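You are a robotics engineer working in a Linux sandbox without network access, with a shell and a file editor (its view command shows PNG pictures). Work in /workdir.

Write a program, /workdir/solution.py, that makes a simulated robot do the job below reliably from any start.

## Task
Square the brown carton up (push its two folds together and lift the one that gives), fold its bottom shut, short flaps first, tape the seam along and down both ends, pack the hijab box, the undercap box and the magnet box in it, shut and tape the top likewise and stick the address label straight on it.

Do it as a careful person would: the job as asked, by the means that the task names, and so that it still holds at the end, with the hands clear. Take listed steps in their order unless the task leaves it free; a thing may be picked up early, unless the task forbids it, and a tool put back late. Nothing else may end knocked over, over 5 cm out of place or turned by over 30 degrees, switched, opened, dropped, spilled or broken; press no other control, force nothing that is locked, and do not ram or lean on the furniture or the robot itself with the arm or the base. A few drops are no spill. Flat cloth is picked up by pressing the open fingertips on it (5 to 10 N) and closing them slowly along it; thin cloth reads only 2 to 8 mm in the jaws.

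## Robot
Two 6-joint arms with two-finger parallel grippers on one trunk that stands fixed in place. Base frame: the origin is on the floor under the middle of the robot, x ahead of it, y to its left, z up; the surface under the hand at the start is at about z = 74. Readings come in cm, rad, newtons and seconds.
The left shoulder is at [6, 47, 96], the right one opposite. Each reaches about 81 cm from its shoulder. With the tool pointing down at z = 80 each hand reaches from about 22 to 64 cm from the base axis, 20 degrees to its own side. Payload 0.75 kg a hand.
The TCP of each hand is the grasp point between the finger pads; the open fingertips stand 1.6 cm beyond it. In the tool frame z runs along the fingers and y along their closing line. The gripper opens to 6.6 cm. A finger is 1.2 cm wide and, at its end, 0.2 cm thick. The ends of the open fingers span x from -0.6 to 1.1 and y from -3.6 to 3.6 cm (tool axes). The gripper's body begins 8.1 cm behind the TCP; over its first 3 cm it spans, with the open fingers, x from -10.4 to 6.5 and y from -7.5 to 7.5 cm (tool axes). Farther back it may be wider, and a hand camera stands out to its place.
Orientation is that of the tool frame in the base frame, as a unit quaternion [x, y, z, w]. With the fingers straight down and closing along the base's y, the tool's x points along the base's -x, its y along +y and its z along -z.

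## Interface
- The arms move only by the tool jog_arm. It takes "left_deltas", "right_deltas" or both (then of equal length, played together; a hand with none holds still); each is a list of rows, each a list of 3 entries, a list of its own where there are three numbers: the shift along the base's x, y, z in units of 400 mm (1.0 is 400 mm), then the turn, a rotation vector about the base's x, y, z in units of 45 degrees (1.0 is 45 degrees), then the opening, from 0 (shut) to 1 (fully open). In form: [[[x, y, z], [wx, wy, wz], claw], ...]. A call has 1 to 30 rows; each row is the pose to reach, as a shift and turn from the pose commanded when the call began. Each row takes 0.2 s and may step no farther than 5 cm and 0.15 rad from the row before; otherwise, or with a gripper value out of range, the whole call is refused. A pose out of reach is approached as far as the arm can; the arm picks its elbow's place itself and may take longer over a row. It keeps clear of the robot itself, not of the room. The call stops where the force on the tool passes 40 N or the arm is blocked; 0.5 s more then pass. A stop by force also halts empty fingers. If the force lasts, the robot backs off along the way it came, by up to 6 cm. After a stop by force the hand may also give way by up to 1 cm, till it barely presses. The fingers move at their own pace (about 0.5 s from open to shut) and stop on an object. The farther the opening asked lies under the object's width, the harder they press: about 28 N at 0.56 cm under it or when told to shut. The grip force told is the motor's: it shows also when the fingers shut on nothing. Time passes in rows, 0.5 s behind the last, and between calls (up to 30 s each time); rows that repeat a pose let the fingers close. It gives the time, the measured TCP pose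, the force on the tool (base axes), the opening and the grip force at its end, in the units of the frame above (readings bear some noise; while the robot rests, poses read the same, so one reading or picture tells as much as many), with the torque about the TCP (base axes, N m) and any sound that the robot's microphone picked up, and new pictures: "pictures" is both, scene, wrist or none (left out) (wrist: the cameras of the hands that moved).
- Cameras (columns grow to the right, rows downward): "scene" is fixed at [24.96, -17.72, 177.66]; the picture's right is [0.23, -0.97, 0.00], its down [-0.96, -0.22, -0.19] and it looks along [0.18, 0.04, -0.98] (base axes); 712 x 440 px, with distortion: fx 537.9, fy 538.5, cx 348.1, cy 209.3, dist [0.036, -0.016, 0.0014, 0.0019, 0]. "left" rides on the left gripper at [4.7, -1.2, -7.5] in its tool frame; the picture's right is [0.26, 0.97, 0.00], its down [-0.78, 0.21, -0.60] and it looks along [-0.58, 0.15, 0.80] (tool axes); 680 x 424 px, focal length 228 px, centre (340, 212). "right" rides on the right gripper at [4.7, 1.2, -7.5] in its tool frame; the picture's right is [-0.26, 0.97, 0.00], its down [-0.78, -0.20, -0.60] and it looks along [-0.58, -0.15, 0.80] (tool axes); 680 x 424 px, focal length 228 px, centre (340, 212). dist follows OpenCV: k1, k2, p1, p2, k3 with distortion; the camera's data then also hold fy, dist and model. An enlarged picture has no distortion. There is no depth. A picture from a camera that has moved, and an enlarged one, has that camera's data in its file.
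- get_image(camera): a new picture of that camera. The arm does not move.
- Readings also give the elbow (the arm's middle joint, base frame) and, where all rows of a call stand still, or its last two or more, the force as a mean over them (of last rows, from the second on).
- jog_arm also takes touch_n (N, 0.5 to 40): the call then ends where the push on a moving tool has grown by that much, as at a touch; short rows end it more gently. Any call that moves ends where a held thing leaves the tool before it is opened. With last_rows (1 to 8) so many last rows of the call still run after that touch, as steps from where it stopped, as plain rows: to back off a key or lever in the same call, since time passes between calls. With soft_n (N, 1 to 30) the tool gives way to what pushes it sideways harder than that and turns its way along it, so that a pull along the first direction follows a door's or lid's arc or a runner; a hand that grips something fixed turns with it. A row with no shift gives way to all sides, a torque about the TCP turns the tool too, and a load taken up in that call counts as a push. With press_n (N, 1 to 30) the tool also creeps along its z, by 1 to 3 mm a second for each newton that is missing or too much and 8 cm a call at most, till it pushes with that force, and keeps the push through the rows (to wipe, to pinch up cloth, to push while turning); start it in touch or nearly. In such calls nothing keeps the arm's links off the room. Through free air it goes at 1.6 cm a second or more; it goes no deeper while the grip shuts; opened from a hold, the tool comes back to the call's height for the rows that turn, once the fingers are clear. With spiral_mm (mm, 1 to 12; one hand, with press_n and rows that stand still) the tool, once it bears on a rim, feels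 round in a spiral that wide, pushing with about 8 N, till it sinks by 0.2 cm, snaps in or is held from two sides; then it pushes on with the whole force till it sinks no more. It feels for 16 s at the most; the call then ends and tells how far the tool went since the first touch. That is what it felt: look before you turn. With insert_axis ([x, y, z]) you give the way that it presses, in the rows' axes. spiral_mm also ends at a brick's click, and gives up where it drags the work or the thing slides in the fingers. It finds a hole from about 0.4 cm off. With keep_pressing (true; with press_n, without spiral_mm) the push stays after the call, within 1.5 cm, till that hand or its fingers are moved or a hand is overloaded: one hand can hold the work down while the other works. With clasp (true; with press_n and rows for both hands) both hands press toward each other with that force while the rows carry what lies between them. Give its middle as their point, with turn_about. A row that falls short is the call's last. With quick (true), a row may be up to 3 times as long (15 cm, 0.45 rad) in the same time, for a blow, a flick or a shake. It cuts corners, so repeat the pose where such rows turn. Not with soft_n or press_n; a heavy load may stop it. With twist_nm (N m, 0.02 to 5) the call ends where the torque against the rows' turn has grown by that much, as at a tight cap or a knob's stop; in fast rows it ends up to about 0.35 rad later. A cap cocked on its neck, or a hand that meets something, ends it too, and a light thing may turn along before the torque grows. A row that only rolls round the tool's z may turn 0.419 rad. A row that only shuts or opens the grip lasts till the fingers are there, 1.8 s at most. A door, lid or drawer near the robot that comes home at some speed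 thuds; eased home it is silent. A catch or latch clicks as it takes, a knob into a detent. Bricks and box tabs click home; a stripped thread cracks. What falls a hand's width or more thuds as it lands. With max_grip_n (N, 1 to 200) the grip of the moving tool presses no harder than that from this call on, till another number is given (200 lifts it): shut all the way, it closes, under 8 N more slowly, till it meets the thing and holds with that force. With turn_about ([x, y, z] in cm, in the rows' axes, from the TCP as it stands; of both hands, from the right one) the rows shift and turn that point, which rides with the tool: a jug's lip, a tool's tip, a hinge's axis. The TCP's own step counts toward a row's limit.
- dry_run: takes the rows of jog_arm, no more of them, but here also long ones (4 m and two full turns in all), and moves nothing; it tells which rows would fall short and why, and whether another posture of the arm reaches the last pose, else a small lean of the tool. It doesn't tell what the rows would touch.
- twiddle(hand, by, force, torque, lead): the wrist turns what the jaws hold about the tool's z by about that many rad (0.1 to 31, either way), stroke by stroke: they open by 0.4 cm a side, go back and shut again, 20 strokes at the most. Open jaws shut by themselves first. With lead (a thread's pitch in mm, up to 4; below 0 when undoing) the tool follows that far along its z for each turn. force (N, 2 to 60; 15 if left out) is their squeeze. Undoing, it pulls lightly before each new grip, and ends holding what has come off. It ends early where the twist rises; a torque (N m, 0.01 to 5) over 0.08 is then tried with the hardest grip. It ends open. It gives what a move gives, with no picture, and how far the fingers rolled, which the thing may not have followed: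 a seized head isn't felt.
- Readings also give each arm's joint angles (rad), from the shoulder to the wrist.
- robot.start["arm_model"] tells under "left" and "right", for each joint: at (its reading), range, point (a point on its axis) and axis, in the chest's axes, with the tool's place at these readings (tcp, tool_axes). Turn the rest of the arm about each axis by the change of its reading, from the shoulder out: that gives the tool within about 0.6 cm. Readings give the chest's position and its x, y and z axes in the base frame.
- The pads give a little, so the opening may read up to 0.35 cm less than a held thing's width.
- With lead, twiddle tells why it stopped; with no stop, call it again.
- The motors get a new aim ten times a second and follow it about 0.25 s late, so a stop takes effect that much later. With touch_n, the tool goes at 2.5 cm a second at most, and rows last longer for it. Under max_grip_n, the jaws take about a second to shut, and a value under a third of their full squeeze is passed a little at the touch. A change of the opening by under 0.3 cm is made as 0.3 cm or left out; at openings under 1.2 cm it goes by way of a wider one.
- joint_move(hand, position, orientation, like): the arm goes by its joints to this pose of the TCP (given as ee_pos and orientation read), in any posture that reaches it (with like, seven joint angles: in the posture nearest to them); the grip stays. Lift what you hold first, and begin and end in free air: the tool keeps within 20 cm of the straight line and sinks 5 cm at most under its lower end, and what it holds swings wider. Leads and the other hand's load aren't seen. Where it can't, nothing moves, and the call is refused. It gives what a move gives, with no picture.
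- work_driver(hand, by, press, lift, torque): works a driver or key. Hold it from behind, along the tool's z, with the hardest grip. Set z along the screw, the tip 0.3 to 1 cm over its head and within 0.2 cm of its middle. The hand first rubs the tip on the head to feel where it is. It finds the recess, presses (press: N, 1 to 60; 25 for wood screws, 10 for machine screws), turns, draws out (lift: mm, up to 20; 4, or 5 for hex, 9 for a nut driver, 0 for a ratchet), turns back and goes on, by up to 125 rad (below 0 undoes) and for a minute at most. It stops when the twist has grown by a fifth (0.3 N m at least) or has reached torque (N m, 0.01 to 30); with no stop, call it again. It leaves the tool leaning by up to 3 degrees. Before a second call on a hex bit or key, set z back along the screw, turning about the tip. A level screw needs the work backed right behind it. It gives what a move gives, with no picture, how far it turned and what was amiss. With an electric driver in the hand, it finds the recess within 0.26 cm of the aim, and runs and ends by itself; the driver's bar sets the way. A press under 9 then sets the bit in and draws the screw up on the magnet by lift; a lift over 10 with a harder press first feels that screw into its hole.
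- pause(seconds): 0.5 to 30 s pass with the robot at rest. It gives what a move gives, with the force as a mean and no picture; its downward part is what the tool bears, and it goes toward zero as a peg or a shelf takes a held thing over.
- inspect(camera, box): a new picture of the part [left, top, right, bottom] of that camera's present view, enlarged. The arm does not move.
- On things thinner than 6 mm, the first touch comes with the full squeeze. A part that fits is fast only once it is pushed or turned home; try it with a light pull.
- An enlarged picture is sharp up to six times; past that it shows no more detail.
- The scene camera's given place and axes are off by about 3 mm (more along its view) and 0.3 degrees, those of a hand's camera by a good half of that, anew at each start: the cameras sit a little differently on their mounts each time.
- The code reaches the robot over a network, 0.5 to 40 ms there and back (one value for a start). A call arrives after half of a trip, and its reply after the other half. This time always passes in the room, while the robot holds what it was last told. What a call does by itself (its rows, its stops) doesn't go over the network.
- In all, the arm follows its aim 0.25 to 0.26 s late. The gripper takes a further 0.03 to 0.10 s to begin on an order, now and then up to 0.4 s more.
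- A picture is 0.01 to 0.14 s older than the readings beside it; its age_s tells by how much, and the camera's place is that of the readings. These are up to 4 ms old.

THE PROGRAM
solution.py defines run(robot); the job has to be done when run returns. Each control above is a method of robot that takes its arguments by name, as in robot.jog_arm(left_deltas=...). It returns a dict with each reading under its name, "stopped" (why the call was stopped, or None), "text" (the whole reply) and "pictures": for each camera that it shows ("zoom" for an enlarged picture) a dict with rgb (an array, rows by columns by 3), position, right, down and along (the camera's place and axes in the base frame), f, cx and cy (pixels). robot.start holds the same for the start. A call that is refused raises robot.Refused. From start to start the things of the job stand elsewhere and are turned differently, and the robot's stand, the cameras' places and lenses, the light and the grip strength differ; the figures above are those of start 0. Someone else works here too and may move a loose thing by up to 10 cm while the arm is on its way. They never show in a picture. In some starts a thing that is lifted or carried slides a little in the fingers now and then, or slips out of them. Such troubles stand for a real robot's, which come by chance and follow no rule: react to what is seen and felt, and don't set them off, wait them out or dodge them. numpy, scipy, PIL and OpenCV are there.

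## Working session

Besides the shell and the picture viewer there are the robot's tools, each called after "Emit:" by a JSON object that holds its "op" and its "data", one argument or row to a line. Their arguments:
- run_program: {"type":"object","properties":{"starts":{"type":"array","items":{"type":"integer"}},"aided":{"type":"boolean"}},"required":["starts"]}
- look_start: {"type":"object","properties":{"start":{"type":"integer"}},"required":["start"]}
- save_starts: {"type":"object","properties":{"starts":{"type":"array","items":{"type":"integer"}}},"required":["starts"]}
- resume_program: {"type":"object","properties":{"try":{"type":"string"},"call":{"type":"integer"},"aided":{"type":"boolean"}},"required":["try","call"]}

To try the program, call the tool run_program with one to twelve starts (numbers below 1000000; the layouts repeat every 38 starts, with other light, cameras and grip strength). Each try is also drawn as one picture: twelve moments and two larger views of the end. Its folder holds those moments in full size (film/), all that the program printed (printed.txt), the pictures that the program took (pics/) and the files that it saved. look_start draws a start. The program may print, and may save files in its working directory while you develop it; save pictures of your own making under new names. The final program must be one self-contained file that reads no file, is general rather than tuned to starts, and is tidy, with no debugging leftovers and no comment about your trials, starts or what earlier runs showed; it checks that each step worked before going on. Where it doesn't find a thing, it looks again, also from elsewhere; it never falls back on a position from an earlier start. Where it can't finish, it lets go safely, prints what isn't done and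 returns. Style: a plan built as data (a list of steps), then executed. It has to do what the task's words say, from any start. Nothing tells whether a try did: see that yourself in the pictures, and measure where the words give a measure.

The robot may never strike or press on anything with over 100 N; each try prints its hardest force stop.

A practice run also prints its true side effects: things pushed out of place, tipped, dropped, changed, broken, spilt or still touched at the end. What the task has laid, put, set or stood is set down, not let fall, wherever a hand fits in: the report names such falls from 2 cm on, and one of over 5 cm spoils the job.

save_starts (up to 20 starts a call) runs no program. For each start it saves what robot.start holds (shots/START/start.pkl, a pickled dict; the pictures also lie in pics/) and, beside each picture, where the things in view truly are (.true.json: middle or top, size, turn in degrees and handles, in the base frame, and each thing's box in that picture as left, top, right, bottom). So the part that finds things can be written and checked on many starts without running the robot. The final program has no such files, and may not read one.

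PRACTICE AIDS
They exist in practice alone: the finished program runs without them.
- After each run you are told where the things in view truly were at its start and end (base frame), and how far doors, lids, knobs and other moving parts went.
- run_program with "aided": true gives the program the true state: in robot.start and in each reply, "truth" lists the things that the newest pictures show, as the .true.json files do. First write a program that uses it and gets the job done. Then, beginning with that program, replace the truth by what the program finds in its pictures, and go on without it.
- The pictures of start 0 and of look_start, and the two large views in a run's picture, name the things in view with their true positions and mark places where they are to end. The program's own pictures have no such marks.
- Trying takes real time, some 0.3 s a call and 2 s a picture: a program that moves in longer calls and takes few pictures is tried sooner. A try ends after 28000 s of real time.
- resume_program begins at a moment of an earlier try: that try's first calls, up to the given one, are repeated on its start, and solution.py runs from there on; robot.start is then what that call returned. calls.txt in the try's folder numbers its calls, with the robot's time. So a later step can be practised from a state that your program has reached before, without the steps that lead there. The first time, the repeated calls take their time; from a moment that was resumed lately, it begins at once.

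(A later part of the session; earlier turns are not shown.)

```bash
cd /workdir; cat src/30_sight.py src/35_things.py
```

```text
# --------------------------------------------------------------------------------------------
# Pictures
# --------------------------------------------------------------------------------------------

# A tint is (log red/green, log blue/green). Pictures are balanced to give wood and card this one.
WOOD_TINT = vec(0.20, -0.29)

# Hue is the bearing of the tint, depth its length, and light the log brightness over the wood's.
# Pale colours burn out to white in a bright picture.
Colour = namedtuple('Colour', 'hue spread depth light pale', defaults=(False,))
WOOD = Colour(-55, 20, (0.17, 0.75), (-1.0, 0.5))
BARE_TABLE = Colour(-55, 17, (0.17, 0.56), (-0.75, 0.45))
PINK = Colour(0, 27, (0.11, 0.70), (-1.2, 1.0), pale=True)
GREEN = Colour(-118, 35, (0.09, 0.70), (-1.0, 0.8))
BLUE = Colour(122, 35, (0.15, 1.00), (-1.0, 0.8))
RED = Colour(-3, 22, (0.33, 2.50), (-0.9, 0.8))
AMBER = Colour(-58, 16, (0.56, 3.00), (-1.6, 0.5))
GREY = Colour(0, 360, (-1.0, 0.19), (-3.0, 0.3))
WHITE = Colour(0, 360, (-1.0, 0.16), (0.27, 2.0))

EDGE_BINS = 16


def between(values, low, high, soft):
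    """1 well inside the range, 0 well outside it, and a ramp of that width at its ends."""
    return np.clip(np.minimum(values - low, high - values) / soft + 0.5, 0, 1)


class View:
    """A picture together with its camera, whose given place is corrected by a shift and a twist."""

    def __init__(self, picture, shift=ZERO, twist=ZERO, balance=None):
        self.eye = vec(*picture['position']) + shift
        self.axes = np.array([picture[axis] for axis in ('right', 'down', 'along')]) @ matrix(twist).T
        self.focal = vec(picture['f'], picture.get('fy') or picture['f'])
        self.centre = vec(picture['cx'], picture['cy'])
        self.lens = picture.get('dist')
        self.rgb = np.asarray(picture['rgb'])
        self.size = vec(*self.rgb.shape[1::-1])
        self.log = np.log(cv2.GaussianBlur(self.rgb.astype(np.float32), (0, 0), 0.8) + 4)
        tint = self.log[..., [0, 2]] - self.log[..., 1:2]
        light = self.log.mean(axis=2)
        self.balance = balance or self._wood(tint, light)
        tint = tint + (WOOD_TINT - self.balance[0]).astype(np.float32)
        self.hue = np.degrees(np.arctan2(tint[..., 1], tint[..., 0]))
        self.depth = np.hypot(tint[..., 0], tint[..., 1])
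        self.light = light - self.balance[1]

    @staticmethod
    def _wood(tint, light):
        wood = (np.abs(tint - WOOD_TINT).max(axis=2) < 0.17) & (light > 4.2)
        if wood.mean() < 0.03:
            return WOOD_TINT, 4.9
        return np.median(tint[wood], axis=0), float(np.median(light[wood]))

    def seen_from(self, origin, axes):
        """The same view in other axes, which have that origin on the table under the robot."""
        view = copy.copy(self)
        view.eye, view.axes = (self.eye - origin) @ axes + TABLE * Z, self.axes @ axes
        return view

    def project(self, points):
        seen = (np.asarray(points) - self.eye) @ self.axes.T
        depth = np.maximum(seen[..., 2], 1e-3)
        x, y = seen[..., 0] / depth, seen[..., 1] / depth
        if self.lens is not None:
            k1, k2, p1, p2, k3 = self.lens
            r2 = np.minimum(x * x + y * y, 1.5)
            gain = 1 + r2 * (k1 + r2 * (k2 + r2 * k3))
            x, y = (x * gain + 2 * p1 * x * y + p2 * (r2 + 2 * x * x),
                    y * gain + 2 * p2 * x * y + p1 * (r2 + 2 * y * y))
        return np.stack([x, y], axis=-1) * self.focal + self.centre

    def scale(self, point):
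        """Pixels to the cm at a point."""
        return self.focal[0] / max((point - self.eye) @ self.axes[2], 3.0)

    def inside(self, pixels):
        return ((pixels >= 0) & (pixels <= self.size - 1)).all(axis=-1)

    def sample(self, image, points, outside=0.0):
        pixels = self.project(points)
        values = ndimage.map_coordinates(image, [pixels[..., 1], pixels[..., 0]], order=1)
        return np.where(self.inside(pixels), values, outside)

    def likeness(self, colour):
        """How well each pixel has that colour, from 0 to 1."""
        like = (between(wrap(self.hue - colour.hue), -colour.spread, colour.spread, 10)
                * between(self.depth, *colour.depth, 0.05)
                * between(self.light, *colour.light, 0.12))
        if colour.pale:
            red, green, blue = np.moveaxis(np.exp(self.log) - 4, 2, 0)
            burnt = between(red, 247, 300, 6) * between(blue - green, -22, 30, 8)
            like = np.maximum(like, burnt)
        return like.astype(np.float32)

    def robot(self):
        """The dark grey pixels, which may be the robot hiding something."""
        return ((self.light < -0.4) & (self.depth < 0.2) | (self.light < -1.3)).astype(np.float32)

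    def share(self, colour, points):
        """The share of these points that show that colour, of those that can be seen.

        Also gives the share that can be seen.
        """
        seen = self.sample(self.robot(), points, outside=1.0) < 0.3
        like = self.sample(self.likeness(colour), points) > 0.5
        return (like & seen).sum() / max(seen.sum(), 1), seen.mean()


def grid(along, across, up, step=0.5):
    """Points that fill a level rectangle."""
    a, b = np.meshgrid(*(np.linspace(low, high, 1 + max(1, round((high - low) / step)))
                         for low, high in (along, across)), indexing='ij')
    return np.stack([a, b, np.full(a.shape, float(up))], axis=-1)


def plate(start, end, reach):
    """The four corners of a face that reaches out from the line between two points."""
    return np.array([start, end, np.add(end, reach), np.add(start, reach)], float)


def slab(along, across, up):
    return plate((along[0], across[0], up), (along[1], across[0], up), (across[1] - across[0]) * Y)


def sides(face, drop):
    return [plate(a, b, -drop * Z) for a, b in zip(face, np.roll(face, -1, axis=0))]


def cuboid(size, foot=0.0):
    length, width, height = size
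    top = slab((-length / 2, length / 2), (-width / 2, width / 2), foot + height)
    return [top] + sides(top, height)


def ring(centre, radius):
    return np.array([centre + radius * heading(angle) for angle in range(0, 360, 15)])


def hidden(points, eye, faces):
    """Which points lie behind one of the four-cornered faces."""
    rays = eye - points
    rays = rays / np.linalg.norm(rays, axis=-1, keepdims=True)
    behind = np.zeros(points.shape[:-1], bool)
    for face in faces:
        if len(face) == 4:
            a, b = face[1] - face[0], face[3] - face[0]
            a, b, across = np.linalg.inv(np.column_stack([a, b, unit(np.cross(a, b))]))
            way = (face[0] - points) @ across / (rays @ across + 1e-9)
            hit = points + way[..., None] * rays - face[0]
            behind |= (way > 0.5) & (np.abs(hit @ a - 0.5) < 0.5) & (np.abs(hit @ b - 0.5) < 0.5)
    return behind


def outline(faces, eye, count=320):
    """Points along the edges of the faces that the eye sees, and the edges' directions there."""
    edges = [(a, b) for face in faces for a, b in zip(face, np.roll(face, -1, axis=0))]
    edges = list({tuple(np.round(a + b, 1)): (a, b) for a, b in edges if norm(b - a) > 0}.values())
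    step = sum(norm(b - a) for a, b in edges) / count
    points, directions = [], []
    for a, b in edges:
        number = max(1, round(norm(b - a) / step))
        points += [a + (b - a) * (i + 0.5) / number for i in range(number)]
        directions += [unit(b - a)] * number
    points, directions = np.array(points), np.array(directions)
    seen = ~hidden(points, eye, faces)
    return points[seen], directions[seen]


class Edges:
    """The edges in a view, sorted by direction, for fitting shapes to them.

    With a colour, only the rim of what has that colour counts.
    """

    def __init__(self, view, colour=None):
        self.view = view
        image, level = (view.likeness(colour)[..., None], 0.05) if colour else (view.log, 0.012)
        gy, gx = (ndimage.gaussian_filter(image, (1, 1, 0), order=order)
                  for order in ((1, 0, 0), (0, 1, 0)))
        xx, xy, yy = (cv2.GaussianBlur((a * b).mean(axis=2), (0, 0), 1.0)
                      for a, b in ((gx, gx), (gx, gy), (gy, gy)))
        maps = []
        for index in range(EDGE_BINS):
            sin, cos = sin_cos(index * 180 / EDGE_BINS)
            along = np.maximum(cos * cos * xx + 2 * sin * cos * xy + sin * sin * yy, 0)
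            strength = np.maximum(np.sqrt(np.maximum(xx + yy - along, 0)) - 2 * np.sqrt(along), 0)
            maps.append(strength / (strength + level))
        self.maps = {0: np.array(maps)}

    def _widened(self, pixels):
        if pixels not in self.maps:
            kernel = np.ones((2 * pixels + 1,) * 2, np.uint8)
            self.maps[pixels] = np.array([
                cv2.GaussianBlur(cv2.dilate(image, kernel), (0, 0), pixels / 2)
                for image in self.maps[0]])
        return self.maps[pixels]

    def _strengths(self, points, directions, shifts, slack):
        way = self.view.project(points + 0.1 * directions) - self.view.project(points)
        bins = np.round(np.arctan2(way[:, 1], way[:, 0]) / np.pi * EDGE_BINS).astype(int)
        pixels = np.round(self.view.project(points + shifts[:, None])).astype(int)
        inside = self.view.inside(pixels)
        pixels[~inside] = 0
        return self._widened(slack)[bins % EDGE_BINS, pixels[..., 1], pixels[..., 0]] * inside

    def match(self, points, directions, shifts=ZERO[None], slack=0):
        """The mean edge strength along an outline, for each of its shifts."""
        return self._strengths(points, directions, shifts, slack).mean(axis=1)

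    def score(self, faces, place, slack=1):
        points, directions = outline(faces, place.local(self.view.eye))
        return float(self.match(place.world(points), directions @ place.axes.T, slack=slack)[0])

    def evidence(self, faces, place):
        """The length of the edges that a shape explains, less that of those it claims in vain."""
        points, directions = outline(faces, place.local(self.view.eye), 1200)
        points, scale = place.world(points), self.view.scale(place.at())
        found = self._strengths(points, directions @ place.axes.T, ZERO[None], round(0.15 * scale))[0]
        pixels = self.view.project(points)
        neighbours = spatial.cKDTree(pixels).query_ball_point(pixels, 0.5 * scale, return_length=True)
        return float(((found - 0.35) * self.view.inside(pixels) / neighbours).sum())

    def _search(self, faces, guess, reach, swing, step, keep):
        points, directions = outline(faces, guess.local(self.view.eye), 160 if keep > 1 else 400)
        turn_step = math.degrees(step / np.hypot(points[:, 0], points[:, 1]).max())
        offsets, turns = (np.arange(-round(span / each), round(span / each) + 1) * each
                          for span, each in ((reach, step), (swing, turn_step)))
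        shifts = np.array([(a, b, 0) for a in offsets for b in offsets])
        slack = int(0.55 * step * self.view.scale(guess.at()))
        places = [guess._replace(yaw=guess.yaw + angle) for angle in turns]
        scores = np.array([self.match(p.world(points), directions @ p.axes.T, shifts, slack)
                           for p in places]).reshape(len(turns), len(offsets), len(offsets))
        peaks = np.argwhere(scores == ndimage.maximum_filter(scores, 3))
        peaks = sorted(map(tuple, peaks), key=lambda peak: -scores[peak])[:keep]
        return [Place(guess.x + offsets[a], guess.y + offsets[b], places[t].yaw)
                for t, a, b in peaks], turn_step

    def fit(self, faces, guess, reach, swing):
        """The best place for a shape within reach of a guess, and how well it fits there."""
        first = max(0.4, reach / 22)
        places, first_turn = self._search(faces, guess, reach, swing, first, keep=6)
        found = []
        for place in places:
            step, turn_step = first, first_turn
            while step > 0.07:
                (place,), turn_step = self._search(faces, place, 1.2 * step,
                                                   1.2 * turn_step * (swing > 0), step / 2.5, 1)
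                step /= 2.5
            found.append((self.score(faces, place), place))
        score, place = max(found)
        return place, score


# --------------------------------------------------------------------------------------------
# The things of the job
# --------------------------------------------------------------------------------------------

Box = namedtuple('Box', 'name size colour')
HIJAB = Box('hijab box', (13.5, 5.5, 3.8), PINK)
UNDERCAP = Box('undercap box', (10.0, 5.0, 3.4), GREEN)
MAGNET = Box('magnet box', (6.5, 4.5, 2.6), BLUE)
BOXES = (HIJAB, UNDERCAP, MAGNET)

LABEL_SIZE = (11.4, 7.6)
FEEDER_HEIGHT = 7.5

# The carton's place is the middle of the wall that it lies on, or else of its footprint.
LENGTH, WIDTH, HEIGHT, FLAP = 22.0, 15.0, 10.1, 7.6
END, SIDE = 11.3, 7.7
TUBE = HEIGHT / 2 + FLAP
BANDS = ((-TUBE, -HEIGHT / 2), (-HEIGHT / 2, HEIGHT / 2), (HEIGHT / 2, TUBE))

# The height of the long flaps' hinges as the carton stands on its open top flaps or on its bottom.
BOTTOM_UP, UPRIGHT = 17.65, 10.45

# How far each upper flap is folded in from upright, and how far the walls are out of square.
Flaps = namedtuple('Flaps', 'near right far left shear', defaults=(0,))
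OPEN, SHORT_FOLDED = Flaps(0, 0, 0, 0), Flaps(0, 85, 0, 85)
AJAR, SHUT = Flaps(50, 85, 50, 85), Flaps(90, 90, 90, 90)

# The tape gun lies on its side, its length along u. Heights are from its middle plane.
GUN_MIDDLE = 2.9
GUN_ROLL = vec(3.9, 0.7, 0)
GUN_ROLLER = vec(14.2, -5.0, 0)


def flat_carton():
    folds = (-LENGTH / 2, WIDTH - LENGTH / 2, LENGTH / 2 + WIDTH)
    return [slab(along, across, 0.9 + 0.2 * (along[0] > 0))
            for along in zip(folds, folds[1:]) for across in BANDS]


def lying_carton(angle):
    """The carton on a long wall, with its short walls raised by that angle."""
    sin, cos = sin_cos(angle)
    side = (WIDTH + 0.2) * vec(cos, 0, sin)
    left, right = vec(0.1 - END, 0, 0.2), vec(END - 0.1, 0, 0.2)
    folds = (left, right, right + side, left + side, left)
    return [plate(a + low * Y, b + low * Y, (high - low) * Y)
            for a, b in zip(folds, folds[1:]) for low, high in BANDS]


def standing_carton(rim, flaps):
    sin, cos = sin_cos(flaps.shear)
    hinges = slab((-END, END), (-SIDE, SIDE), rim) @ np.array([X, vec(sin, cos, 0), Z])
    faces = sides(hinges, HEIGHT)
    if rim == BOTTOM_UP:
        faces += sides(hinges - HEIGHT * Z, FLAP)
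    for a, b, angle, drop in zip(hinges, np.roll(hinges, -1, axis=0), flaps, (0, 0.35, 0, 0.35)):
        sin, cos = sin_cos(angle)
        if not drop or min(flaps.near, flaps.far) < 80:
            reach = FLAP * (sin * np.cross(Z, unit(b - a)) + cos * Z)
            faces.append(plate(a - drop * Z, b - drop * Z, reach))
    return faces


def lying_gun():
    """The outline of the gun's red parts, the handle and the hub."""
    handle = slab((-15.3, -2.3), (-2.9, -0.7), GUN_MIDDLE + 0.9)
    return [handle, ring(GUN_ROLL + (GUN_MIDDLE + 2.6) * Z, 3.6)]


def label_face(up):
    length, width = LABEL_SIZE
    return [slab((-length / 2, length / 2), (-width / 2, width / 2), up)]


def blobs(view, colour, up, area, region=((20, 78), (-72, 55))):
    """The places of the largest patches of a colour at a height, of about that area or less."""
    points = grid(*region, TABLE + up)
    mask = ndimage.binary_closing(view.sample(view.likeness(colour), points) > 0.5, iterations=2)
    labels, count = ndimage.label(ndimage.binary_opening(mask, iterations=2))
    patches = [points[labels == index + 1][:, :2] for index in range(count)]
    patches = [p for p in patches if 0.25 * area < len(p) / 4 < 3.2 * area]
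    return [Place(*p.mean(axis=0), bearing(np.linalg.eigh(np.cov(p.T))[1][:, 1]))
            for p in sorted(patches, key=len, reverse=True)[:4]]


def box_top(box, foot=0.0):
    length, width, height = box.size
    return grid((0.4 - length / 2, length / 2 - 0.4), (0.4 - width / 2, width / 2 - 0.4),
                foot + height, 0.3)


def fit_box(view, box, guess, reach, swing, foot=0.0):
    """The place of a box near a guess and how sure that is, or None if it is not there."""
    place, score = Edges(view, box.colour).fit(cuboid(box.size, foot), guess, reach, swing)
    like, seen = view.share(box.colour, place.world(box_top(box, foot)))
    return (place, score * like) if like > 0.7 and seen > 0.25 and score > 0.25 else None


def spot_box(view, box):
    length, width, height = box.size
    fits = [fit_box(view, box, guess, 3, 90)
            for guess in blobs(view, box.colour, height, length * width, ((22, 70), (-45, 48)))]
    fits = [fit for fit in fits if fit]
    return max(fits, key=lambda fit: fit[1])[0] if fits else None


def fit_flat_carton(view, guess, reach, swing):
    place, score = Edges(view).fit(flat_carton(), guess, reach, swing)
    return place if score > 0.38 else None


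def fit_lying_carton(view, guess, reach, angles):
    """The place of the lying carton and the angle of its short walls, or None."""
    edges, angle, place = Edges(view), angles[len(angles) // 2], guess
    for _ in range(3):
        place, _ = edges.fit(lying_carton(angle), place, reach, 3 * reach)
        options = [(place.shifted(share * WIDTH * (sin_cos(angle)[1] - sin_cos(other)[1])), other)
                   for other in angles for share in (0, 0.5, 1)]
        place, angle = max(options, key=lambda option: edges.evidence(lying_carton(option[1]), option[0]))
        reach = 1
    return (place, angle) if edges.evidence(lying_carton(angle), place) > 18 else None


def fit_standing_carton(view, rim, guess, flaps, reach):
    """The place of the standing carton and the angles of its flaps, or None."""
    edges = Edges(view)

    def fit(flaps, place, reach):
        faces = standing_carton(rim, flaps)
        place, _ = edges.fit(faces, place, reach, 3 * reach)
        return edges.evidence(faces, place), place, flaps

    loose = rim == BOTTOM_UP and flaps.left < 45
    _, place, flaps = max(fit(flaps._replace(shear=shear), guess, reach)
                          for shear in ((-24, -16, -8, 0, 8, 16, 24) if loose else (0,)))
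    for name in ('near', 'far', 'right', 'left'):
        options = [flaps] + [flaps._replace(**{name: angle}) for angle in range(-90, 91, 6)]
        flaps = max(options, key=lambda option: edges.evidence(standing_carton(rim, option), place))
    evidence, place, flaps = fit(flaps, place, 1)
    return (place, flaps) if evidence > 14 else None


def fit_gun(view, guess, reach, swing):
    place, score = Edges(view, RED).fit(lying_gun(), guess, reach, swing)
    return place if score > 0.38 else None


def spot_label(view):
    """The label on its dark feeder. u points from the label's free end into the feeder."""
    fits = []
    for guess in blobs(view, WHITE, FEEDER_HEIGHT, np.prod(LABEL_SIZE), ((42, 80), (-5, 45))):
        place, score = Edges(view, WHITE).fit(label_face(FEEDER_HEIGHT), guess, 3, 90)
        for end in place.both_ways():
            rim = np.vstack([grid((-2, 8), across, FEEDER_HEIGHT).reshape(-1, 3)
                             for across in ((-5.6, -4.6), (4.6, 5.6))])
            dark = (view.sample(view.likeness(GREY), end.world(rim)) > 0.5).mean()
            if score > 0.5 and dark > 0.6 and abs(end.yaw) < 90:
                fits.append((score * dark, end))
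    return max(fits)[1] if fits else None
```

```bash
cd /workdir; cat src/40_job.py
```

```text
# --------------------------------------------------------------------------------------------
# Looking around
# --------------------------------------------------------------------------------------------

WORK_AREA = grid((30, 62), (-58, 32), TABLE + 3, 4).reshape(-1, 3)


def shadow(hand, pose, eye, points):
    """The share of the points that an arm at this pose hides from the eye."""
    _, _, joints = chain(hand, postures(hand, pose)[0])
    parts = [(a + (b - a) * share, 5.5) for a, b in ((joints[1], joints[2]), (joints[2], joints[3]))
             for share in (0.25, 0.5, 0.75, 1)]
    parts += [(pose.p - back * pose.R[:, 2], radius) for back, radius in ((2, 5), (10, 10))]
    rays = (points - eye) / np.linalg.norm(points - eye, axis=1, keepdims=True)
    return np.any([np.linalg.norm(np.cross(rays, centre - eye), axis=1) < radius
                   for centre, radius in parts], axis=0).mean()


def rest_pose(hand, eye, points):
    """A high pose near the shoulder from which the arm hides the least of the points."""
    def pose(swing):
        way = heading(MIRROR[hand] * swing)
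        return tip_at(SHOULDER[hand] + 25 * way + 9 * Z, lean(way, 0))

    return pose(min((25, 10, -10, -35, -60, -85, 55, 85), key=lambda swing:
                    shadow(hand, pose(swing), eye, points) + abs(swing - 25) / 5000))


def camera_pose(hand, eye, target, top):
    """The pose that puts a hand's camera at eye, looking at target, its fingers toward top."""
    side = MIRROR[hand]
    right, along = unit((-0.26 * side, 0.97, 0)), unit((-0.58, -0.15 * side, 0.8))
    sight = unit(target - eye)
    across = unit(np.cross(top, sight))
    R = (np.column_stack([across, np.cross(sight, across), sight])
         @ np.array([right, np.cross(along, right), along]))
    R = matrix(rotvec(R))
    return Pose(eye - R @ (4.7, 1.2 * side, -7.5), R)


def fingertip_offset(view, pose):
    """How far the tip of the shut fingers is seen from where the readings put it, or None."""
    tip, (x, _, z) = pose.p + TIP * pose.R[:, 2], pose.R.T
    sight = unit(tip - view.eye)
    ahead = unit(z - (z @ sight) * sight)
    aside = np.cross(sight, ahead)
    patch = grid((-4.5, 3), (-3.5, 3.5), 0, 0.05)
    grey = np.maximum(view.robot(), view.likeness(GREY))
    grey = view.sample(grey, tip + patch[..., :1] * ahead + patch[..., 1:2] * aside) > 0.5
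    labels, _ = ndimage.label(ndimage.binary_opening(grey, np.ones((5, 5))))
    finger = patch[np.isin(labels, labels[0][labels[0] > 0])]
    if not len(finger) or finger[:, 0].max() > 2.5:
        return None
    end = finger[:, 0].max()
    last = finger[finger[:, 0] > end - 1.0]
    if np.ptp(last[:, 1]) > 2.6:
        return None
    return (end + 0.3 - 0.6 * abs(x @ ahead)) * ahead + last[:, 1].mean() * aside


class Job:
    """The robot, and what it knows about the things on the table."""

    def __init__(self, robot):
        self.robot, self.room = robot, Room()
        self.body = Body(robot, self.room)
        self.left, self.right = self.body.arms
        self.camera_error = (ZERO, ZERO)
        self.scene = View(robot.start['pictures']['scene'])
        self.carton = self.gun = self.label = self.rim = self.flaps = None
        self.squaring = self.standing = None
        self.boxes = {}

    def look(self):
        self.scene = View(self.robot.get_image(camera='scene')['pictures']['scene'], *self.camera_error)
        return self.scene

    def zoom(self, point, radius):
        """An enlarged scene picture round a point."""
        size = self.scene.size
        half = np.minimum(radius * self.scene.scale(point) * size / size[1], size / 2)
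        middle = np.clip(self.scene.project(point), half, size - half)
        box = np.r_[middle - half, middle + half].round().astype(int).tolist()
        picture = self.robot.inspect(camera='scene', box=box)['pictures']['zoom']
        return View(picture, *self.camera_error, self.scene.balance)

    def wrist_view(self, arm):
        picture = self.robot.get_image(camera=arm.hand)['pictures'][arm.hand]
        twist, eye = arm.pose.R @ arm.reported.R.T, vec(*picture['position'])
        return View(picture, arm.pose.p + twist @ (eye - arm.reported.p) - eye, rotvec(twist))

    def stand_clear(self, points=WORK_AREA, arms=None):
        """Takes the arms out of the scene camera's sight of the points."""
        rests = {arm: rest_pose(arm.hand, self.scene.eye, points) for arm in arms or self.body.arms}
        rests = {arm: pose for arm, pose in rests.items() if norm(pose.p - arm.goal.p) > 0.5}
        if rests:
            self.body.travel([rests])

    def views(self, point, radius, wide=False):
        """Ever new views of a part of the table: from the scene camera, then from a hand."""
        self.stand_clear(point + grid((-radius, radius), (-radius, radius), 0, 3).reshape(-1, 3))
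        if wide:
            yield self.look()
        else:
            yield self.zoom(point, 1.2 * radius)
        arm = self.left if point[1] > -3 else self.right
        for swing in (0, 50, -50):
            way = heading(bearing(point - SHOULDER[arm.hand]) + swing)
            poses = [camera_pose(arm.hand, point - back * way + 27 * Z, point + 6 * way, Z)
                     for back in (6, 12, 18, 24)]
            poses = [pose._replace(grip=1) for pose in poses
                     if best_posture(arm.hand, [pose])[1] > 0
                     and self.room.clearance(outer_points(pose._replace(grip=1))) > 3]
            if poses and not len(arm.extent):
                self.body.reach(arm, poses[0])
                self.body.go(arm, Pose())
                yield self.wrist_view(arm)

    def find(self, name, finder, point, radius, wide=False):
        for view in self.views(point, radius, wide):
            found = finder(view)
            if found:
                return found
        raise Trouble(f'the {name} is not to be seen')


class Calibration:
    """A Kalman filter for the offsets of the arms' joints and the error of the scene camera."""

    JOINTS = {'left': slice(0, 6), 'right': slice(6, 12)}
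    SHIFT, TWIST = slice(12, 15), slice(15, 18)

    def __init__(self):
        self.state = np.zeros(18)
        joints = np.radians([2, 1.5, 2, 4.5, 3, 2])
        self.spread = np.diag(np.r_[joints, joints, [0.35] * 3, [0.005] * 3] ** 2)
        # With the fingers straight down, the readings place the tool well.
        for hand, out in itertools.product(self.JOINTS, (25, 50)):
            q = postures(hand, Pose(SHOULDER[hand] + vec(out, 0, -18), lean(X, 0)))[0]
            rows = np.zeros((3, 18))
            rows[:, self.JOINTS[hand]] = jacobian(hand, q)[:3]
            self.update(rows / 0.35, np.zeros(3))

    def rows(self, hand, q, eye):
        """How the fingertip's place in the picture depends on the state, in units of its noise."""
        pose = chain(hand, q)[0]
        sight = pose.p + TIP * pose.R[:, 2] - eye
        rows = np.zeros((3, 18))
        rows[:, self.JOINTS[hand]] = jacobian(hand, q, TIP * Z)[:3]
        rows[:, self.SHIFT], rows[:, self.TWIST] = -np.eye(3), np.cross(sight, np.eye(3)).T
        return (np.eye(3) - np.outer(unit(sight), unit(sight))) @ rows / 0.15

    def surprise(self, rows):
        return rows @ self.spread @ rows.T + np.eye(len(rows))

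    def update(self, rows, error):
        """Takes in a measurement, unless it is too far from what was expected."""
        weight = np.linalg.inv(self.surprise(rows))
        if error @ weight @ error > 25:
            return False
        gain = self.spread @ rows.T @ weight
        self.state, self.spread = self.state + gain @ error, self.spread - gain @ rows @ self.spread
        return True


def showing_poses(job, arm):
    """Poses that show the shut fingers to the scene camera against plain wood."""
    scene, wood, options = job.scene, job.scene.likeness(WOOD), []
    around = grid((-3, 3), (-3, 3), 0, 0.4).reshape(-1, 3)
    for x, y, up, swing, tilt in itertools.product((34, 41, 48), range(-35, 26, 6), (13, 24),
                                                   (-55, -25, 0, 25, 55), (45, 68)):
        tip = vec(x, y, TABLE + up)
        pose = tip_at(tip, lean(heading(bearing(tip - SHOULDER[arm.hand]) + swing), tilt), 0)
        q = postures(arm.hand, pose)[0]
        if (slack(arm.hand, pose) > 5 and abs(unit(tip - scene.eye) @ pose.R[:, 2]) < 0.5
                and q[WRIST_BEND] > 0.3 and best_posture(arm.hand, [pose])[1] > 0.1
                and outer_points(pose)[:, 0].max() < 56
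                and scene.sample(wood, tip + around).min() > 0.5):
            options.append((pose, q))
    return options


def calibrate(job):
    """Shows the fingertips to the scene camera to learn how far the readings are off."""
    calibration = Calibration()
    for arm in job.body.arms:
        job.stand_clear()
        options, sightings = showing_poses(job, arm), 0
        for _ in range(min(9, len(options))):
            gains = [np.linalg.det(calibration.surprise(calibration.rows(arm.hand, q, job.scene.eye)))
                     for _, q in options]
            pose, _ = options.pop(int(np.argmax(gains)))
            job.body.reach(arm, pose)
            job.body.go(arm, Pose())
            view = job.zoom(pose.p, 8)
            offset = fingertip_offset(view, arm.pose)
            if offset is not None:
                sightings += calibration.update(calibration.rows(arm.hand, arm.joints, view.eye),
                                                offset / 0.15)
            for each in job.body.arms:
                each.offsets = calibration.state[calibration.JOINTS[each.hand]]
            job.camera_error = calibration.state[calibration.SHIFT], calibration.state[calibration.TWIST]
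            if sightings == 5:
                break
        if sightings < 2:
            raise Trouble(f'the scene camera does not show the {arm.hand} fingertips')


def find_flat_carton(job):
    job.carton = job.find('flat carton', lambda view: fit_flat_carton(view, Place(42, -14, -90), 16, 42),
                          vec(43, -20, TABLE), 22, wide=True)
    job.room.blocks['carton'] = Block(job.carton.shifted(WIDTH / 2), LENGTH + WIDTH, 2 * TUBE, 1.3)


def note_box(job, box, place):
    job.boxes[box] = place
    job.room.blocks[box.name] = Block(place, *box.size)


def find_box(job, box):
    if box in job.boxes:
        point, radius = job.boxes[box].at(), 16
    else:
        point, radius = vec(45, 15, TABLE), 22
    note_box(job, box, job.find(box.name, lambda view: spot_box(view, box), point, radius, wide=True))


def find_boxes(job):
    for box in job.boxes:
        find_box(job, box)


def find_gun(job):
    guess = job.gun or Place(50, -50, 5)
    job.gun = job.find('tape gun', lambda view: fit_gun(view, guess, 16, 32), guess.at(), 18, wide=True)
    note_gun(job)


def note_gun(job):
    job.room.blocks['gun'] = Block(job.gun.shifted(6.5, -0.5), 19, 12.5, 5.8)
    job.room.blocks['gun handle'] = Block(job.gun.shifted(-8.8, -1.8), 13.5, 3.2, 4.2)


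def find_label(job):
    point = job.label.at() if job.label else vec(60, 18, TABLE)
    job.label = job.find('address label', spot_label, point + FEEDER_HEIGHT * Z, 16, wide=True)
    job.room.blocks['feeder'] = Block(job.label.shifted(2.6), 12, 12, FEEDER_HEIGHT)
    job.room.blocks['label'] = Block(job.label, *LABEL_SIZE, FEEDER_HEIGHT)


def chart_table(job):
    """Finds the table's near edge, and what else stands on it."""
    job.stand_clear()
    view, room = job.look(), job.room
    cells = room.cells()
    wood = view.sample(view.likeness(WOOD), cells) > 0.5
    lanes = wood[:, (cells[0, :, 1] > -50) & (cells[0, :, 1] < 25)]
    step = ndimage.correlate1d(lanes.mean(axis=1), [-1, -1, -1, 1, 1, 1])[:50]
    room.edge = float(cells[np.argmax(step), 0, 0])
    known = np.any([hidden(block.place.local(cells), block.place.local(view.eye),
                           cuboid((block.length + 2.5, block.width + 2.5, block.height + 0.5)))
                    for block in room.blocks.values()], axis=0)
    seen = (view.sample(view.robot(), cells, outside=1.0) < 0.3) & (cells[..., 0] > room.edge + 1)
    bare = view.sample(view.likeness(BARE_TABLE), cells) > 0.5
    clutter = ndimage.binary_closing(~bare, iterations=2) & seen & ~known
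    clutter = ndimage.binary_opening(ndimage.binary_fill_holes(clutter), np.ones((3, 3)))
    clutter &= (cells[..., 1] > job.gun.y - 4) | (cells[..., 0] > job.gun.x + 20)
    free = ndimage.binary_closing(bare | known, iterations=1) & (cells[..., 0] > room.edge) & ~clutter
    sheets = ndimage.binary_closing(view.sample(view.likeness(WHITE), cells) > 0.5, iterations=3)
    room.chart(clutter, ndimage.binary_opening(sheets & clutter, iterations=6), free)


def survey(job):
    job.stand_clear()
    job.look()
    calibrate(job)
    find_flat_carton(job)
    find_gun(job)
    find_label(job)
    for box in BOXES:
        find_box(job, box)
    chart_table(job)
    job.squaring = squaring_place(job)
```

```bash
cd /workdir; cat src/50_carton.py
```

```text
# --------------------------------------------------------------------------------------------
# Making up the carton
# --------------------------------------------------------------------------------------------

SQUARE_ANGLES = range(60, 121, 3)
MOVABLE = ['carton'] + [box.name for box in BOXES]
FOLD_GRIP = 0.6
OUTER_FINGER, INNER_FINGER = (vec(0, side * FOLD_GRIP * OPENING / 2, TIP) for side in (-1, 1))


def each_side(job, pose):
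    """A waypoint for both hands: pose is given 1 for the left hand and -1 for the right."""
    return {job.left: pose(1), job.right: pose(-1)}


def lifted(waypoint, height):
    return {arm: moved(pose, height * Z) for arm, pose in waypoint.items()}


def note_carton(job, place, height):
    job.carton = place
    half = SIDE - FLAP * sin_cos(min(job.flaps.near, job.flaps.far, 0))[0] if job.rim else TUBE
    job.room.blocks['carton'] = Block(place, 2 * END, 2 * half, height)


def find_lying_carton(job):
    place, angle = job.find('squared carton', lambda view: fit_lying_carton(
        view, job.carton, 8, SQUARE_ANGLES), job.carton.at(up=8), 19)
    note_carton(job, place.shifted(WIDTH / 2 * sin_cos(angle)[1]), WIDTH + 0.5)
    return angle


def find_carton(job, expected=None, reach=8):
    """Finds the standing carton and how its flaps stand."""
    flaps = expected or job.flaps
    place, job.flaps = job.find('carton', lambda view: fit_standing_carton(
        view, job.rim, job.carton, flaps, reach), job.carton.at(up=job.rim - 3), 18)
    note_carton(job, place, job.rim + FLAP * max(sin_cos(angle)[1] for angle in job.flaps[:4]))


def squaring_poses(job, place):
    """The left fingers as a stop at one fold, and the outer right finger behind the other."""
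    lifter = lean(-place.u, 20, 90)
    behind = place.at(LENGTH / 2 + WIDTH + 1.2, -1)
    return {job.left: tip_at(place.at(-LENGTH / 2 - 1, -1), lean(place.u, 36, -90), 0),
            job.right: Pose(behind - lifter @ OUTER_FINGER, lifter, FOLD_GRIP)}


# Where both hands hold the carton's ends: how high and how far across, how far they are rolled
# about its length, and how far each is tilted about the line through its fingertips.
# The fingertips bear the carton's weight only at tilts up to about 15 degrees.
Hold = namedtuple('Hold', 'up across roll tilts')
LYING_HOLD, STOOD_UP_HOLD = Hold(10.2, -2, 0, (10, 10)), Hold(TUBE + 2, 2.5, 90, (8, -8))
FLIP_HOLD, FLIPPED_HOLD = Hold(11, 0, 188, (-11, -11)), Hold(6.85, 0, 8, (11, 11))
SHIFTING_HOLD = Hold(14.5, 0, 0, (10, 10))


def clasp(job, place, hold, gap=0.0, squeeze=0.0):
    """Both hands with their fingertips on the carton's ends."""
    def pose(side):
        way = side * place.u
        R = turn(-place.u, hold.roll) @ lean(way, 90 - hold.tilts[side < 0])
        return tip_at(place.at(0, hold.across, hold.up) - (END + 0.05 + gap) * way, R, 0.6, squeeze * way)

    return each_side(job, pose)


def cradle(job, place, gap=0.0, squeeze=0.0):
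    """Both hands with their open fingers astride two opposite corners of the upright carton."""
    def pose(side):
        way, corner = side * unit(place.u - place.n), place.at(-side * END, side * SIDE, 7)
        return tip_at(corner + (1.9 - gap) * way, lean(way, 50), 0.7, squeeze * way)

    return each_side(job, pose)


def flat_points(place):
    along = (-LENGTH / 2, LENGTH / 2 + WIDTH)
    return place.world(grid(along, (-TUBE, TUBE), 1, 1.5).reshape(-1, 3))


def hands_points(waypoints):
    return np.vstack([outer_points(pose) for waypoint in waypoints for pose in waypoint.values()])


def squaring_points(job, place):
    """The low points that the carton and the hands take up while it is squared and picked up."""
    hands = [squaring_poses(job, place)] + [clasp(job, place, LYING_HOLD, gap) for gap in (0, 2)]
    leaning = np.vstack([grid((-LENGTH / 2 - up,) * 2, (-TUBE, TUBE), up, 1.5)[0] for up in range(9)])
    return np.vstack([flat_points(place), hands_points(hands), place.world(leaning)])


def squaring_place(job):
    places = [Place(max(40.0, job.room.edge + 9), y, -90) for y in range(-17, -5)]
    return max(places, key=lambda place: (
        min(2.0, job.room.clearance(squaring_points(job, place), MOVABLE)),
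        -abs(place.y - min(job.carton.y, -13))))


def standing_places(job):
    """Places where both arms can work on the standing carton, the best first."""
    spots = [(max(x, job.room.edge + 7), y) for x, y in ((38, -4), (37, -6), (36, -8))]
    return sorted((Place(x, y, -42 - 0.3 * x) for x, y in spots), key=lambda place:
                  -min(1.5, job.room.clearance(standing_points(job, place), MOVABLE)))


def flipping_place(job):
    return Place(max(42.0, job.room.edge + 8), -10, -73)


def standing_points(job, place):
    """The low points that the standing carton takes up, and the hands that turn it over."""
    flipping = flipping_place(job)
    hands = [clasp(job, flipping, hold, gap) for hold in (FLIP_HOLD, FLIPPED_HOLD) for gap in (0, 2)]
    floor = grid((-END - 1.5, END + 1.5), (-SIDE - 1.5, SIDE + 1.5), 1, 1.5).reshape(-1, 3)
    return np.vstack([place.world(floor), flipping.world(floor), hands_points(hands + [cradle(job, place, 2)])])


def sliding_poses(job, place, up=1.1, push=0):
    """Both hands with their fingertips on the flat carton, near its two ends."""
    return {job.left: tip_at(place.at(-6, 0, up), lean(place.u, 36, -90), 0, -push * Z),
            job.right: tip_at(place.at(17, 0, up), lean(-place.u, 15), 0, -push * Z)}


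def next_slide(job, start, goal):
    """The hands' poses for a slide, and its end. The right hand alone brings it within reach."""
    def both_reach(place):
        pose = sliding_poses(job, place)[job.left]
        return slack('left', pose) > 6 and job.room.clearance(outer_points(pose), MOVABLE) > 1

    def right_only(place, up=1.1, push=0):
        return {job.right: sliding_poses(job, place.shifted(WIDTH / 2 - 17), up, push)[job.right]}

    if both_reach(start):
        return partial(sliding_poses, job), goal
    ways = [start.toward(goal, share)._replace(yaw=start.yaw) for share in np.linspace(0, 1, 9)]
    first = next((index for index, place in enumerate(ways) if both_reach(place)), 8)
    return right_only, ways[min(first + 1, 8)]


def slide_flat_carton(job):
    """Slides the flat carton under the fingertips to where both hands can work on it."""
    body, goal = job.body, job.squaring
    for _ in range(6):
        find_flat_carton(job)
        start = job.carton
        if start.near(goal, 1.5, 5):
            return
        hands, end = next_slide(job, start, goal)
        body.travel([hands(start, 5), hands(end)])
        body.settle(*hands(start))
        seen = fit_flat_carton(job.look(), start, 2, 5)
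        if seen and seen.near(start, 1, 3):
            body.move([hands(start), hands(start, push=6)], speed=1)
            body.move([hands(start.toward(end, share), push=6) for share in np.linspace(0.2, 1, 5)],
                      speed=1, spin=0.05)
            body.move([hands(end), hands(end, 8)], speed=2)
    raise Trouble('the flat carton does not slide into place')


def on_arc(hinge, u, angle, radius=WIDTH):
    sin, cos = sin_cos(angle)
    return hinge + radius * (cos * u + sin * Z)


def raise_fold(job, finger_height):
    """Pushes the two folds together and lifts the right one until the carton is square.

    Gives the hinge that the fold turns about, or None if the carton stayed flat.
    """
    body, left, right, u = job.body, job.left, job.right, job.carton.u
    down = squaring_poses(job, job.carton)
    body.travel([lifted(down, 7), down])
    body.move([lifted(down, 1.5)])
    body.settle(left, right)
    seen = fit_flat_carton(job.look(), job.carton, 2, 5)
    if not seen or not seen.near(job.carton, 0.7, 2.5):
        body.move([lifted(down, 8)])
        return None
    right.point = OUTER_FINGER
    body.move([lifted(down, -0.6)], speed=0.6)
    body.move([{left: Pose(left.pose.p - 0.3 * Z), right: Pose(right.pose.p + finger_height * Z)}],
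              speed=0.7)
    for _ in range(3):
        body.shift(right, -0.65 * u)
        body.level(right)
    body.shift(right, -1.8 * u, speed=0.7)
    hinge = right.place() - WIDTH * u - 0.52 * Z

    def arc(angle, inward, ahead=0.5):
        return right.at(on_arc(hinge, u, angle, WIDTH - inward) - ahead * u, down[right].R)

    body.go(right, arc(14, 1.8, 0), arc(14, 0, 4), speed=0.6)
    body.go(right, arc(25, 2.8), arc(40, 2.2), arc(55, 1.6), speed=1.2)
    seen = fit_lying_carton(job.zoom(job.carton.at(4, 0, 6), 22), job.carton, 2, range(2, 80, 4))
    if seen and seen[1] > 30:
        body.go(right, arc(65, 1.4), arc(75, 1.3), arc(86, 1.3), speed=1.2)
        return hinge
    body.go(right, arc(40, 1), arc(20, 0), arc(10, -1), arc(10, -3), speed=1.2)
    body.move([lifted(down, 8)], speed=2)
    right.empty()
    return None


def bend_past_square(job, hinge):
    """Rolls the right hand out of the fold onto the top wall, and leans the carton over with it."""
    body, left, right, place = job.body, job.left, job.right, job.carton
    fold, stop, u = right.place(), left.goal.p, place.u
    angle = math.degrees(math.acos((fold - hinge) @ u / WIDTH))
    body.go(right, right.at(fold, turn(place.n, 6) @ lean(place.n, 0), push=-4 * u - 6 * Z), spin=0.06)
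    right.point = INNER_FINGER
    hinge = fold - FOLD_GRIP * OPENING * u + 0.3 * Z - on_arc(ZERO, u, angle)

    def on_top(angle, down, ahead=0.0):
        return right.at(on_arc(hinge, u, angle), turn(place.n, -10) @ lean(place.n, 18),
                        push=-ahead * u - down * Z)

    body.go(right, on_top(angle, 12, 4), spin=0.06)
    body.go(left, Pose(stop - 2 * u + Z), Pose(stop - 14 * u + 14 * Z))
    body.go(right, on_top(92, 12, 4), on_top(102, 11, 2.5), on_top(112, 9.5, 1), on_top(123, 8),
            on_top(135, 7), speed=1.2)
    body.wait(30)
    body.go(right, on_top(122, 5), on_top(110, 3), on_top(98, 2), on_top(92, 0), speed=1.2)
    body.shift(right, 6 * Z, speed=2)
    right.empty()


def square_up(job):
    for finger_height in (0.88, 0.8, 0.96, 0.88, 0.72, 1.04):
        slide_flat_carton(job)
        hinge = raise_fold(job, finger_height)
        if hinge is not None:
            break
    else:
        raise Trouble('the flat carton does not open')
    bend_past_square(job, hinge)
    note_carton(job, job.carton, WIDTH + 0.5)
    if abs(find_lying_carton(job) - 90) > 13:
        raise Trouble('the carton does not stay square')


def move_carton(job, stages, force):
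    """Squeezes the carton between both hands and takes it through the stages.

    Each stage gives the hands' poses for a gap to the carton or a squeeze on it.
    """
    body, first, last = job.body, stages[0], stages[-1]
    approach, way = [lifted(first(4), 16), first(2)], first(0, 1)[job.left].push
    body.travel(approach + [stage() for stage in stages])
    body.move(approach[1:])
    body.settle(job.left, job.right)
    body.move([first()], speed=1)
    squeeze = force
    for _ in range(4):
        body.move([first(0, squeeze)], speed=1)
        missing = force - (job.right.force() - job.left.force()) @ way / 2
        squeeze = float(np.clip(squeeze + 1.1 * missing, 0, force + 6))
        if abs(missing) < 1:
            break
    else:
        body.move(approach[::-1], speed=2)
        raise Trouble('the hands do not get hold of the carton')
    body.move([stage(0, squeeze) for stage in stages[:-1]], speed=2)
    body.move([last(0, squeeze), last(), last(2)], speed=1)
    body.move([last(4), lifted(last(6), 16)], speed=3)


def carry_carton(job, stages, force):
    """Carries the carton by its ends through places, each with its hold."""
    move_carton(job, [partial(clasp, job, *stage) for stage in stages], force)


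def raised(hold, height):
    return hold._replace(up=hold.up + height)


def stand_bottom_up(job):
    """Lifts the squared carton by its ends and stands it on its open top flaps."""
    find_lying_carton(job)
    start, goal = job.carton, job.standing
    over, high = goal._replace(yaw=start.yaw), raised(STOOD_UP_HOLD, 5.5)
    stages = [(start, LYING_HOLD), (start, LYING_HOLD._replace(up=high.up))]
    stages += [(over, Hold(high.up, 2.5 * roll / 45 - 2.5, roll, (10 - roll / 9,) * 2))
               for roll in range(0, 91, 10)]
    stages += [(over.toward(goal, share), high._replace(tilts=(8 * share, -8 * share)))
               for share in np.linspace(0.1, 1, 10)]
    carry_carton(job, stages + [(goal, raised(STOOD_UP_HOLD, up)) for up in (2, -0.2)], 5)
    job.rim, job.flaps = BOTTOM_UP, OPEN
    note_carton(job, goal, 2 * TUBE)
    find_carton(job)


def shift_carton(job, goal, distance=2.0, angle=3.5):
    """Brings the standing carton to a place, unless it is near enough."""
    for _ in range(4):
        find_carton(job)
        if job.carton.near(goal, distance, angle):
            return
        way = [job.carton.toward(goal, share) for share in np.linspace(0, 1, 7)]
        if job.rim == UPRIGHT:
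            move_carton(job, [partial(cradle, job, place) for place in way], 4)
        else:
            stages = [(place, raised(SHIFTING_HOLD, 1.5)) for place in way]
            carry_carton(job, [(way[0], SHIFTING_HOLD), *stages, (goal, SHIFTING_HOLD)], 5)
        note_carton(job, goal, job.room.blocks['carton'].height)
    raise Trouble('the carton does not come to its place')


def turn_over(job):
    """Lifts the carton by its ends and turns it from its top flaps onto its taped bottom."""
    goal = flipping_place(job)
    shift_carton(job, goal)
    start = job.carton
    stages = [(start.toward(goal, share), Hold(18.5, 0, 188 - 180 * share, (-11 * sin_cos(180 * share)[1],) * 2))
              for share in np.linspace(0, 1, 19)]
    carry_carton(job, [(start, FLIP_HOLD)] + stages + [(goal, raised(FLIPPED_HOLD, up)) for up in (2, -0.4)], 7)
    job.rim, job.flaps = UPRIGHT, OPEN
    note_carton(job, goal, UPRIGHT + FLAP)
    find_carton(job)


def fold_short_flaps(job, angle=152):
    """Folds both short flaps in and pinches each against its wall, so that they stay down."""
    shift_carton(job, job.standing, 3, 6)
    body, place, hinge = job.body, job.carton, job.rim - 0.35

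    def at(inward, up, push_in=0, push_down=0, grip=1.0):
        def pose(side):
            way = side * place.u
            return tip_at(place.at(0, 3, hinge + up) + (inward - END + 0.2) * way, lean(place.n, 20),
                          grip, push_in * way - push_down * Z)
        return each_side(job, pose)

    body.travel([at(-7, 10), at(1.4, -2.8)])
    body.move([at(-7, 6)])
    body.settle(job.left, job.right)
    body.move([at(-4.5, 5.7), at(-3.4, 5.5, 2), at(-1, 4.5, 2, 2), at(1, 2.7, 1, 3),
               at(1.6, 0.5, 0, 3), at(1.4, -2.8, 0, 3)], speed=1.5)
    spans = {arm: min(OPENING, 0.55 + (TABLE + hinge + 0.4 - arm.place()[2])
                      * math.tan(math.radians(180 - angle))) for arm in body.arms}
    body.move([{arm: at(span / 2 - 0.2, -2.8, 0, 2, 1 + (span / OPENING - 1) * share)[arm]
                for arm, span in spans.items()} for share in (0.3, 0.6, 1)], hold=4, may_stop=True)
    body.wait(10)
    body.move([at(1.2, -2.8)], hold=2, may_stop=True)
    body.move([at(1.2, 2), at(-5, 11)], speed=2)
    find_carton(job, SHORT_FOLDED)
    if min(job.flaps.left, job.flaps.right) < 60:
        raise Trouble('the short flaps do not stay down')


def on_long_flaps(job, angle, sense, gap=0.0):
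    """The shut fingers of both hands at the long flaps, and the ways in which they push.

    sense is 1 to fold the flaps in and -1 to spread them.
    """
    place, (sin, cos) = job.carton, sin_cos(angle)

    def pose(side):
        inward = -side * place.n
        along, way = sin * inward + cos * Z, sense * (cos * inward - sin * Z)
        swing, tilt, offset = (-30, 55 - 9 * max(sin, 0), 1.5) if side > 0 else (115, 35, 0)
        tip = place.at(offset, 0, job.rim) - SIDE * inward + 5.6 * along - (gap + 0.15 + 0.45 * cos) * way
        return tip_at(tip, lean(heading(place.yaw + swing), tilt, -90 * side), 0, way)

    return each_side(job, pose)


def pushing(waypoint, forces):
    return {arm: pose._replace(push=forces.get(arm, 0) * pose.push) for arm, pose in waypoint.items()}


def bend_long_flaps(job, first, last, rest):
    """Turns both long flaps at once, pushing as hard as it takes to keep up with them.

    The hands leave them at the angle rest. Tells whether the flaps gave way.
    """
    body, sense = job.body, np.sign(last - first)

    def beside(angle, gap=0.0):
        return pushing(on_long_flaps(job, angle, sense, gap), {})

    body.travel([lifted(beside(first, 3.5), 6), beside(first, 3.5), beside(first), beside(last)])
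    body.move([beside(first, 3.5)])
    body.settle(job.left, job.right)
    body.move([beside(first, 0.3)], speed=1.5)
    forces = dict.fromkeys(body.arms, 4.5)
    for angle in np.linspace(first + 12 * sense, last, math.ceil(abs(last - first) / 14)):
        waypoint = on_long_flaps(job, angle, sense)
        for _ in range(3):
            free = body.move([pushing(waypoint, forces)], speed=1.5, may_stop=True)
            lags = {arm: (pose.p - arm.pose.p) @ pose.push for arm, pose in waypoint.items()}
            for arm, pose in waypoint.items():
                more = np.clip(0.7 * lags[arm] / arm.give(pose.push), -2.5, 2.5)
                forces[arm] = float(np.clip(forces[arm] + more, 0, 10))
            if max(lags.values()) < 0.7 or not free:
                break
        if sum(lags.values()) > 3 or not free:
            body.move([beside(first, 3.5), lifted(beside(first, 3.5), 6)], speed=1.5)
            return False
    body.wait(10)
    body.move([beside(angle) for angle in np.linspace(last, rest, 7)] + [lifted(beside(rest, 1), 6)],
              speed=1.5)
    return True


def fold_long_flaps(job):
    shift_carton(job, job.standing, 3, 5)
    folded = bend_long_flaps(job, min(job.flaps.near, job.flaps.far, 0), 90, 20)
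    find_carton(job, AJAR if folded else None)
    if not folded or min(job.flaps.near, job.flaps.far) < 30:
        raise Trouble('the long flaps do not fold down')


def spread_long_flaps(job):
    """Bends the long flaps outward, so that the hand that packs fits between them."""
    shift_carton(job, job.standing)
    bend_long_flaps(job, 0, -76, -10)
    find_carton(job, Flaps(-SPREAD, 0, -SPREAD, 0))
    if max(job.flaps.near, job.flaps.far) > -20:
        raise Trouble('the long flaps do not stay spread')
```

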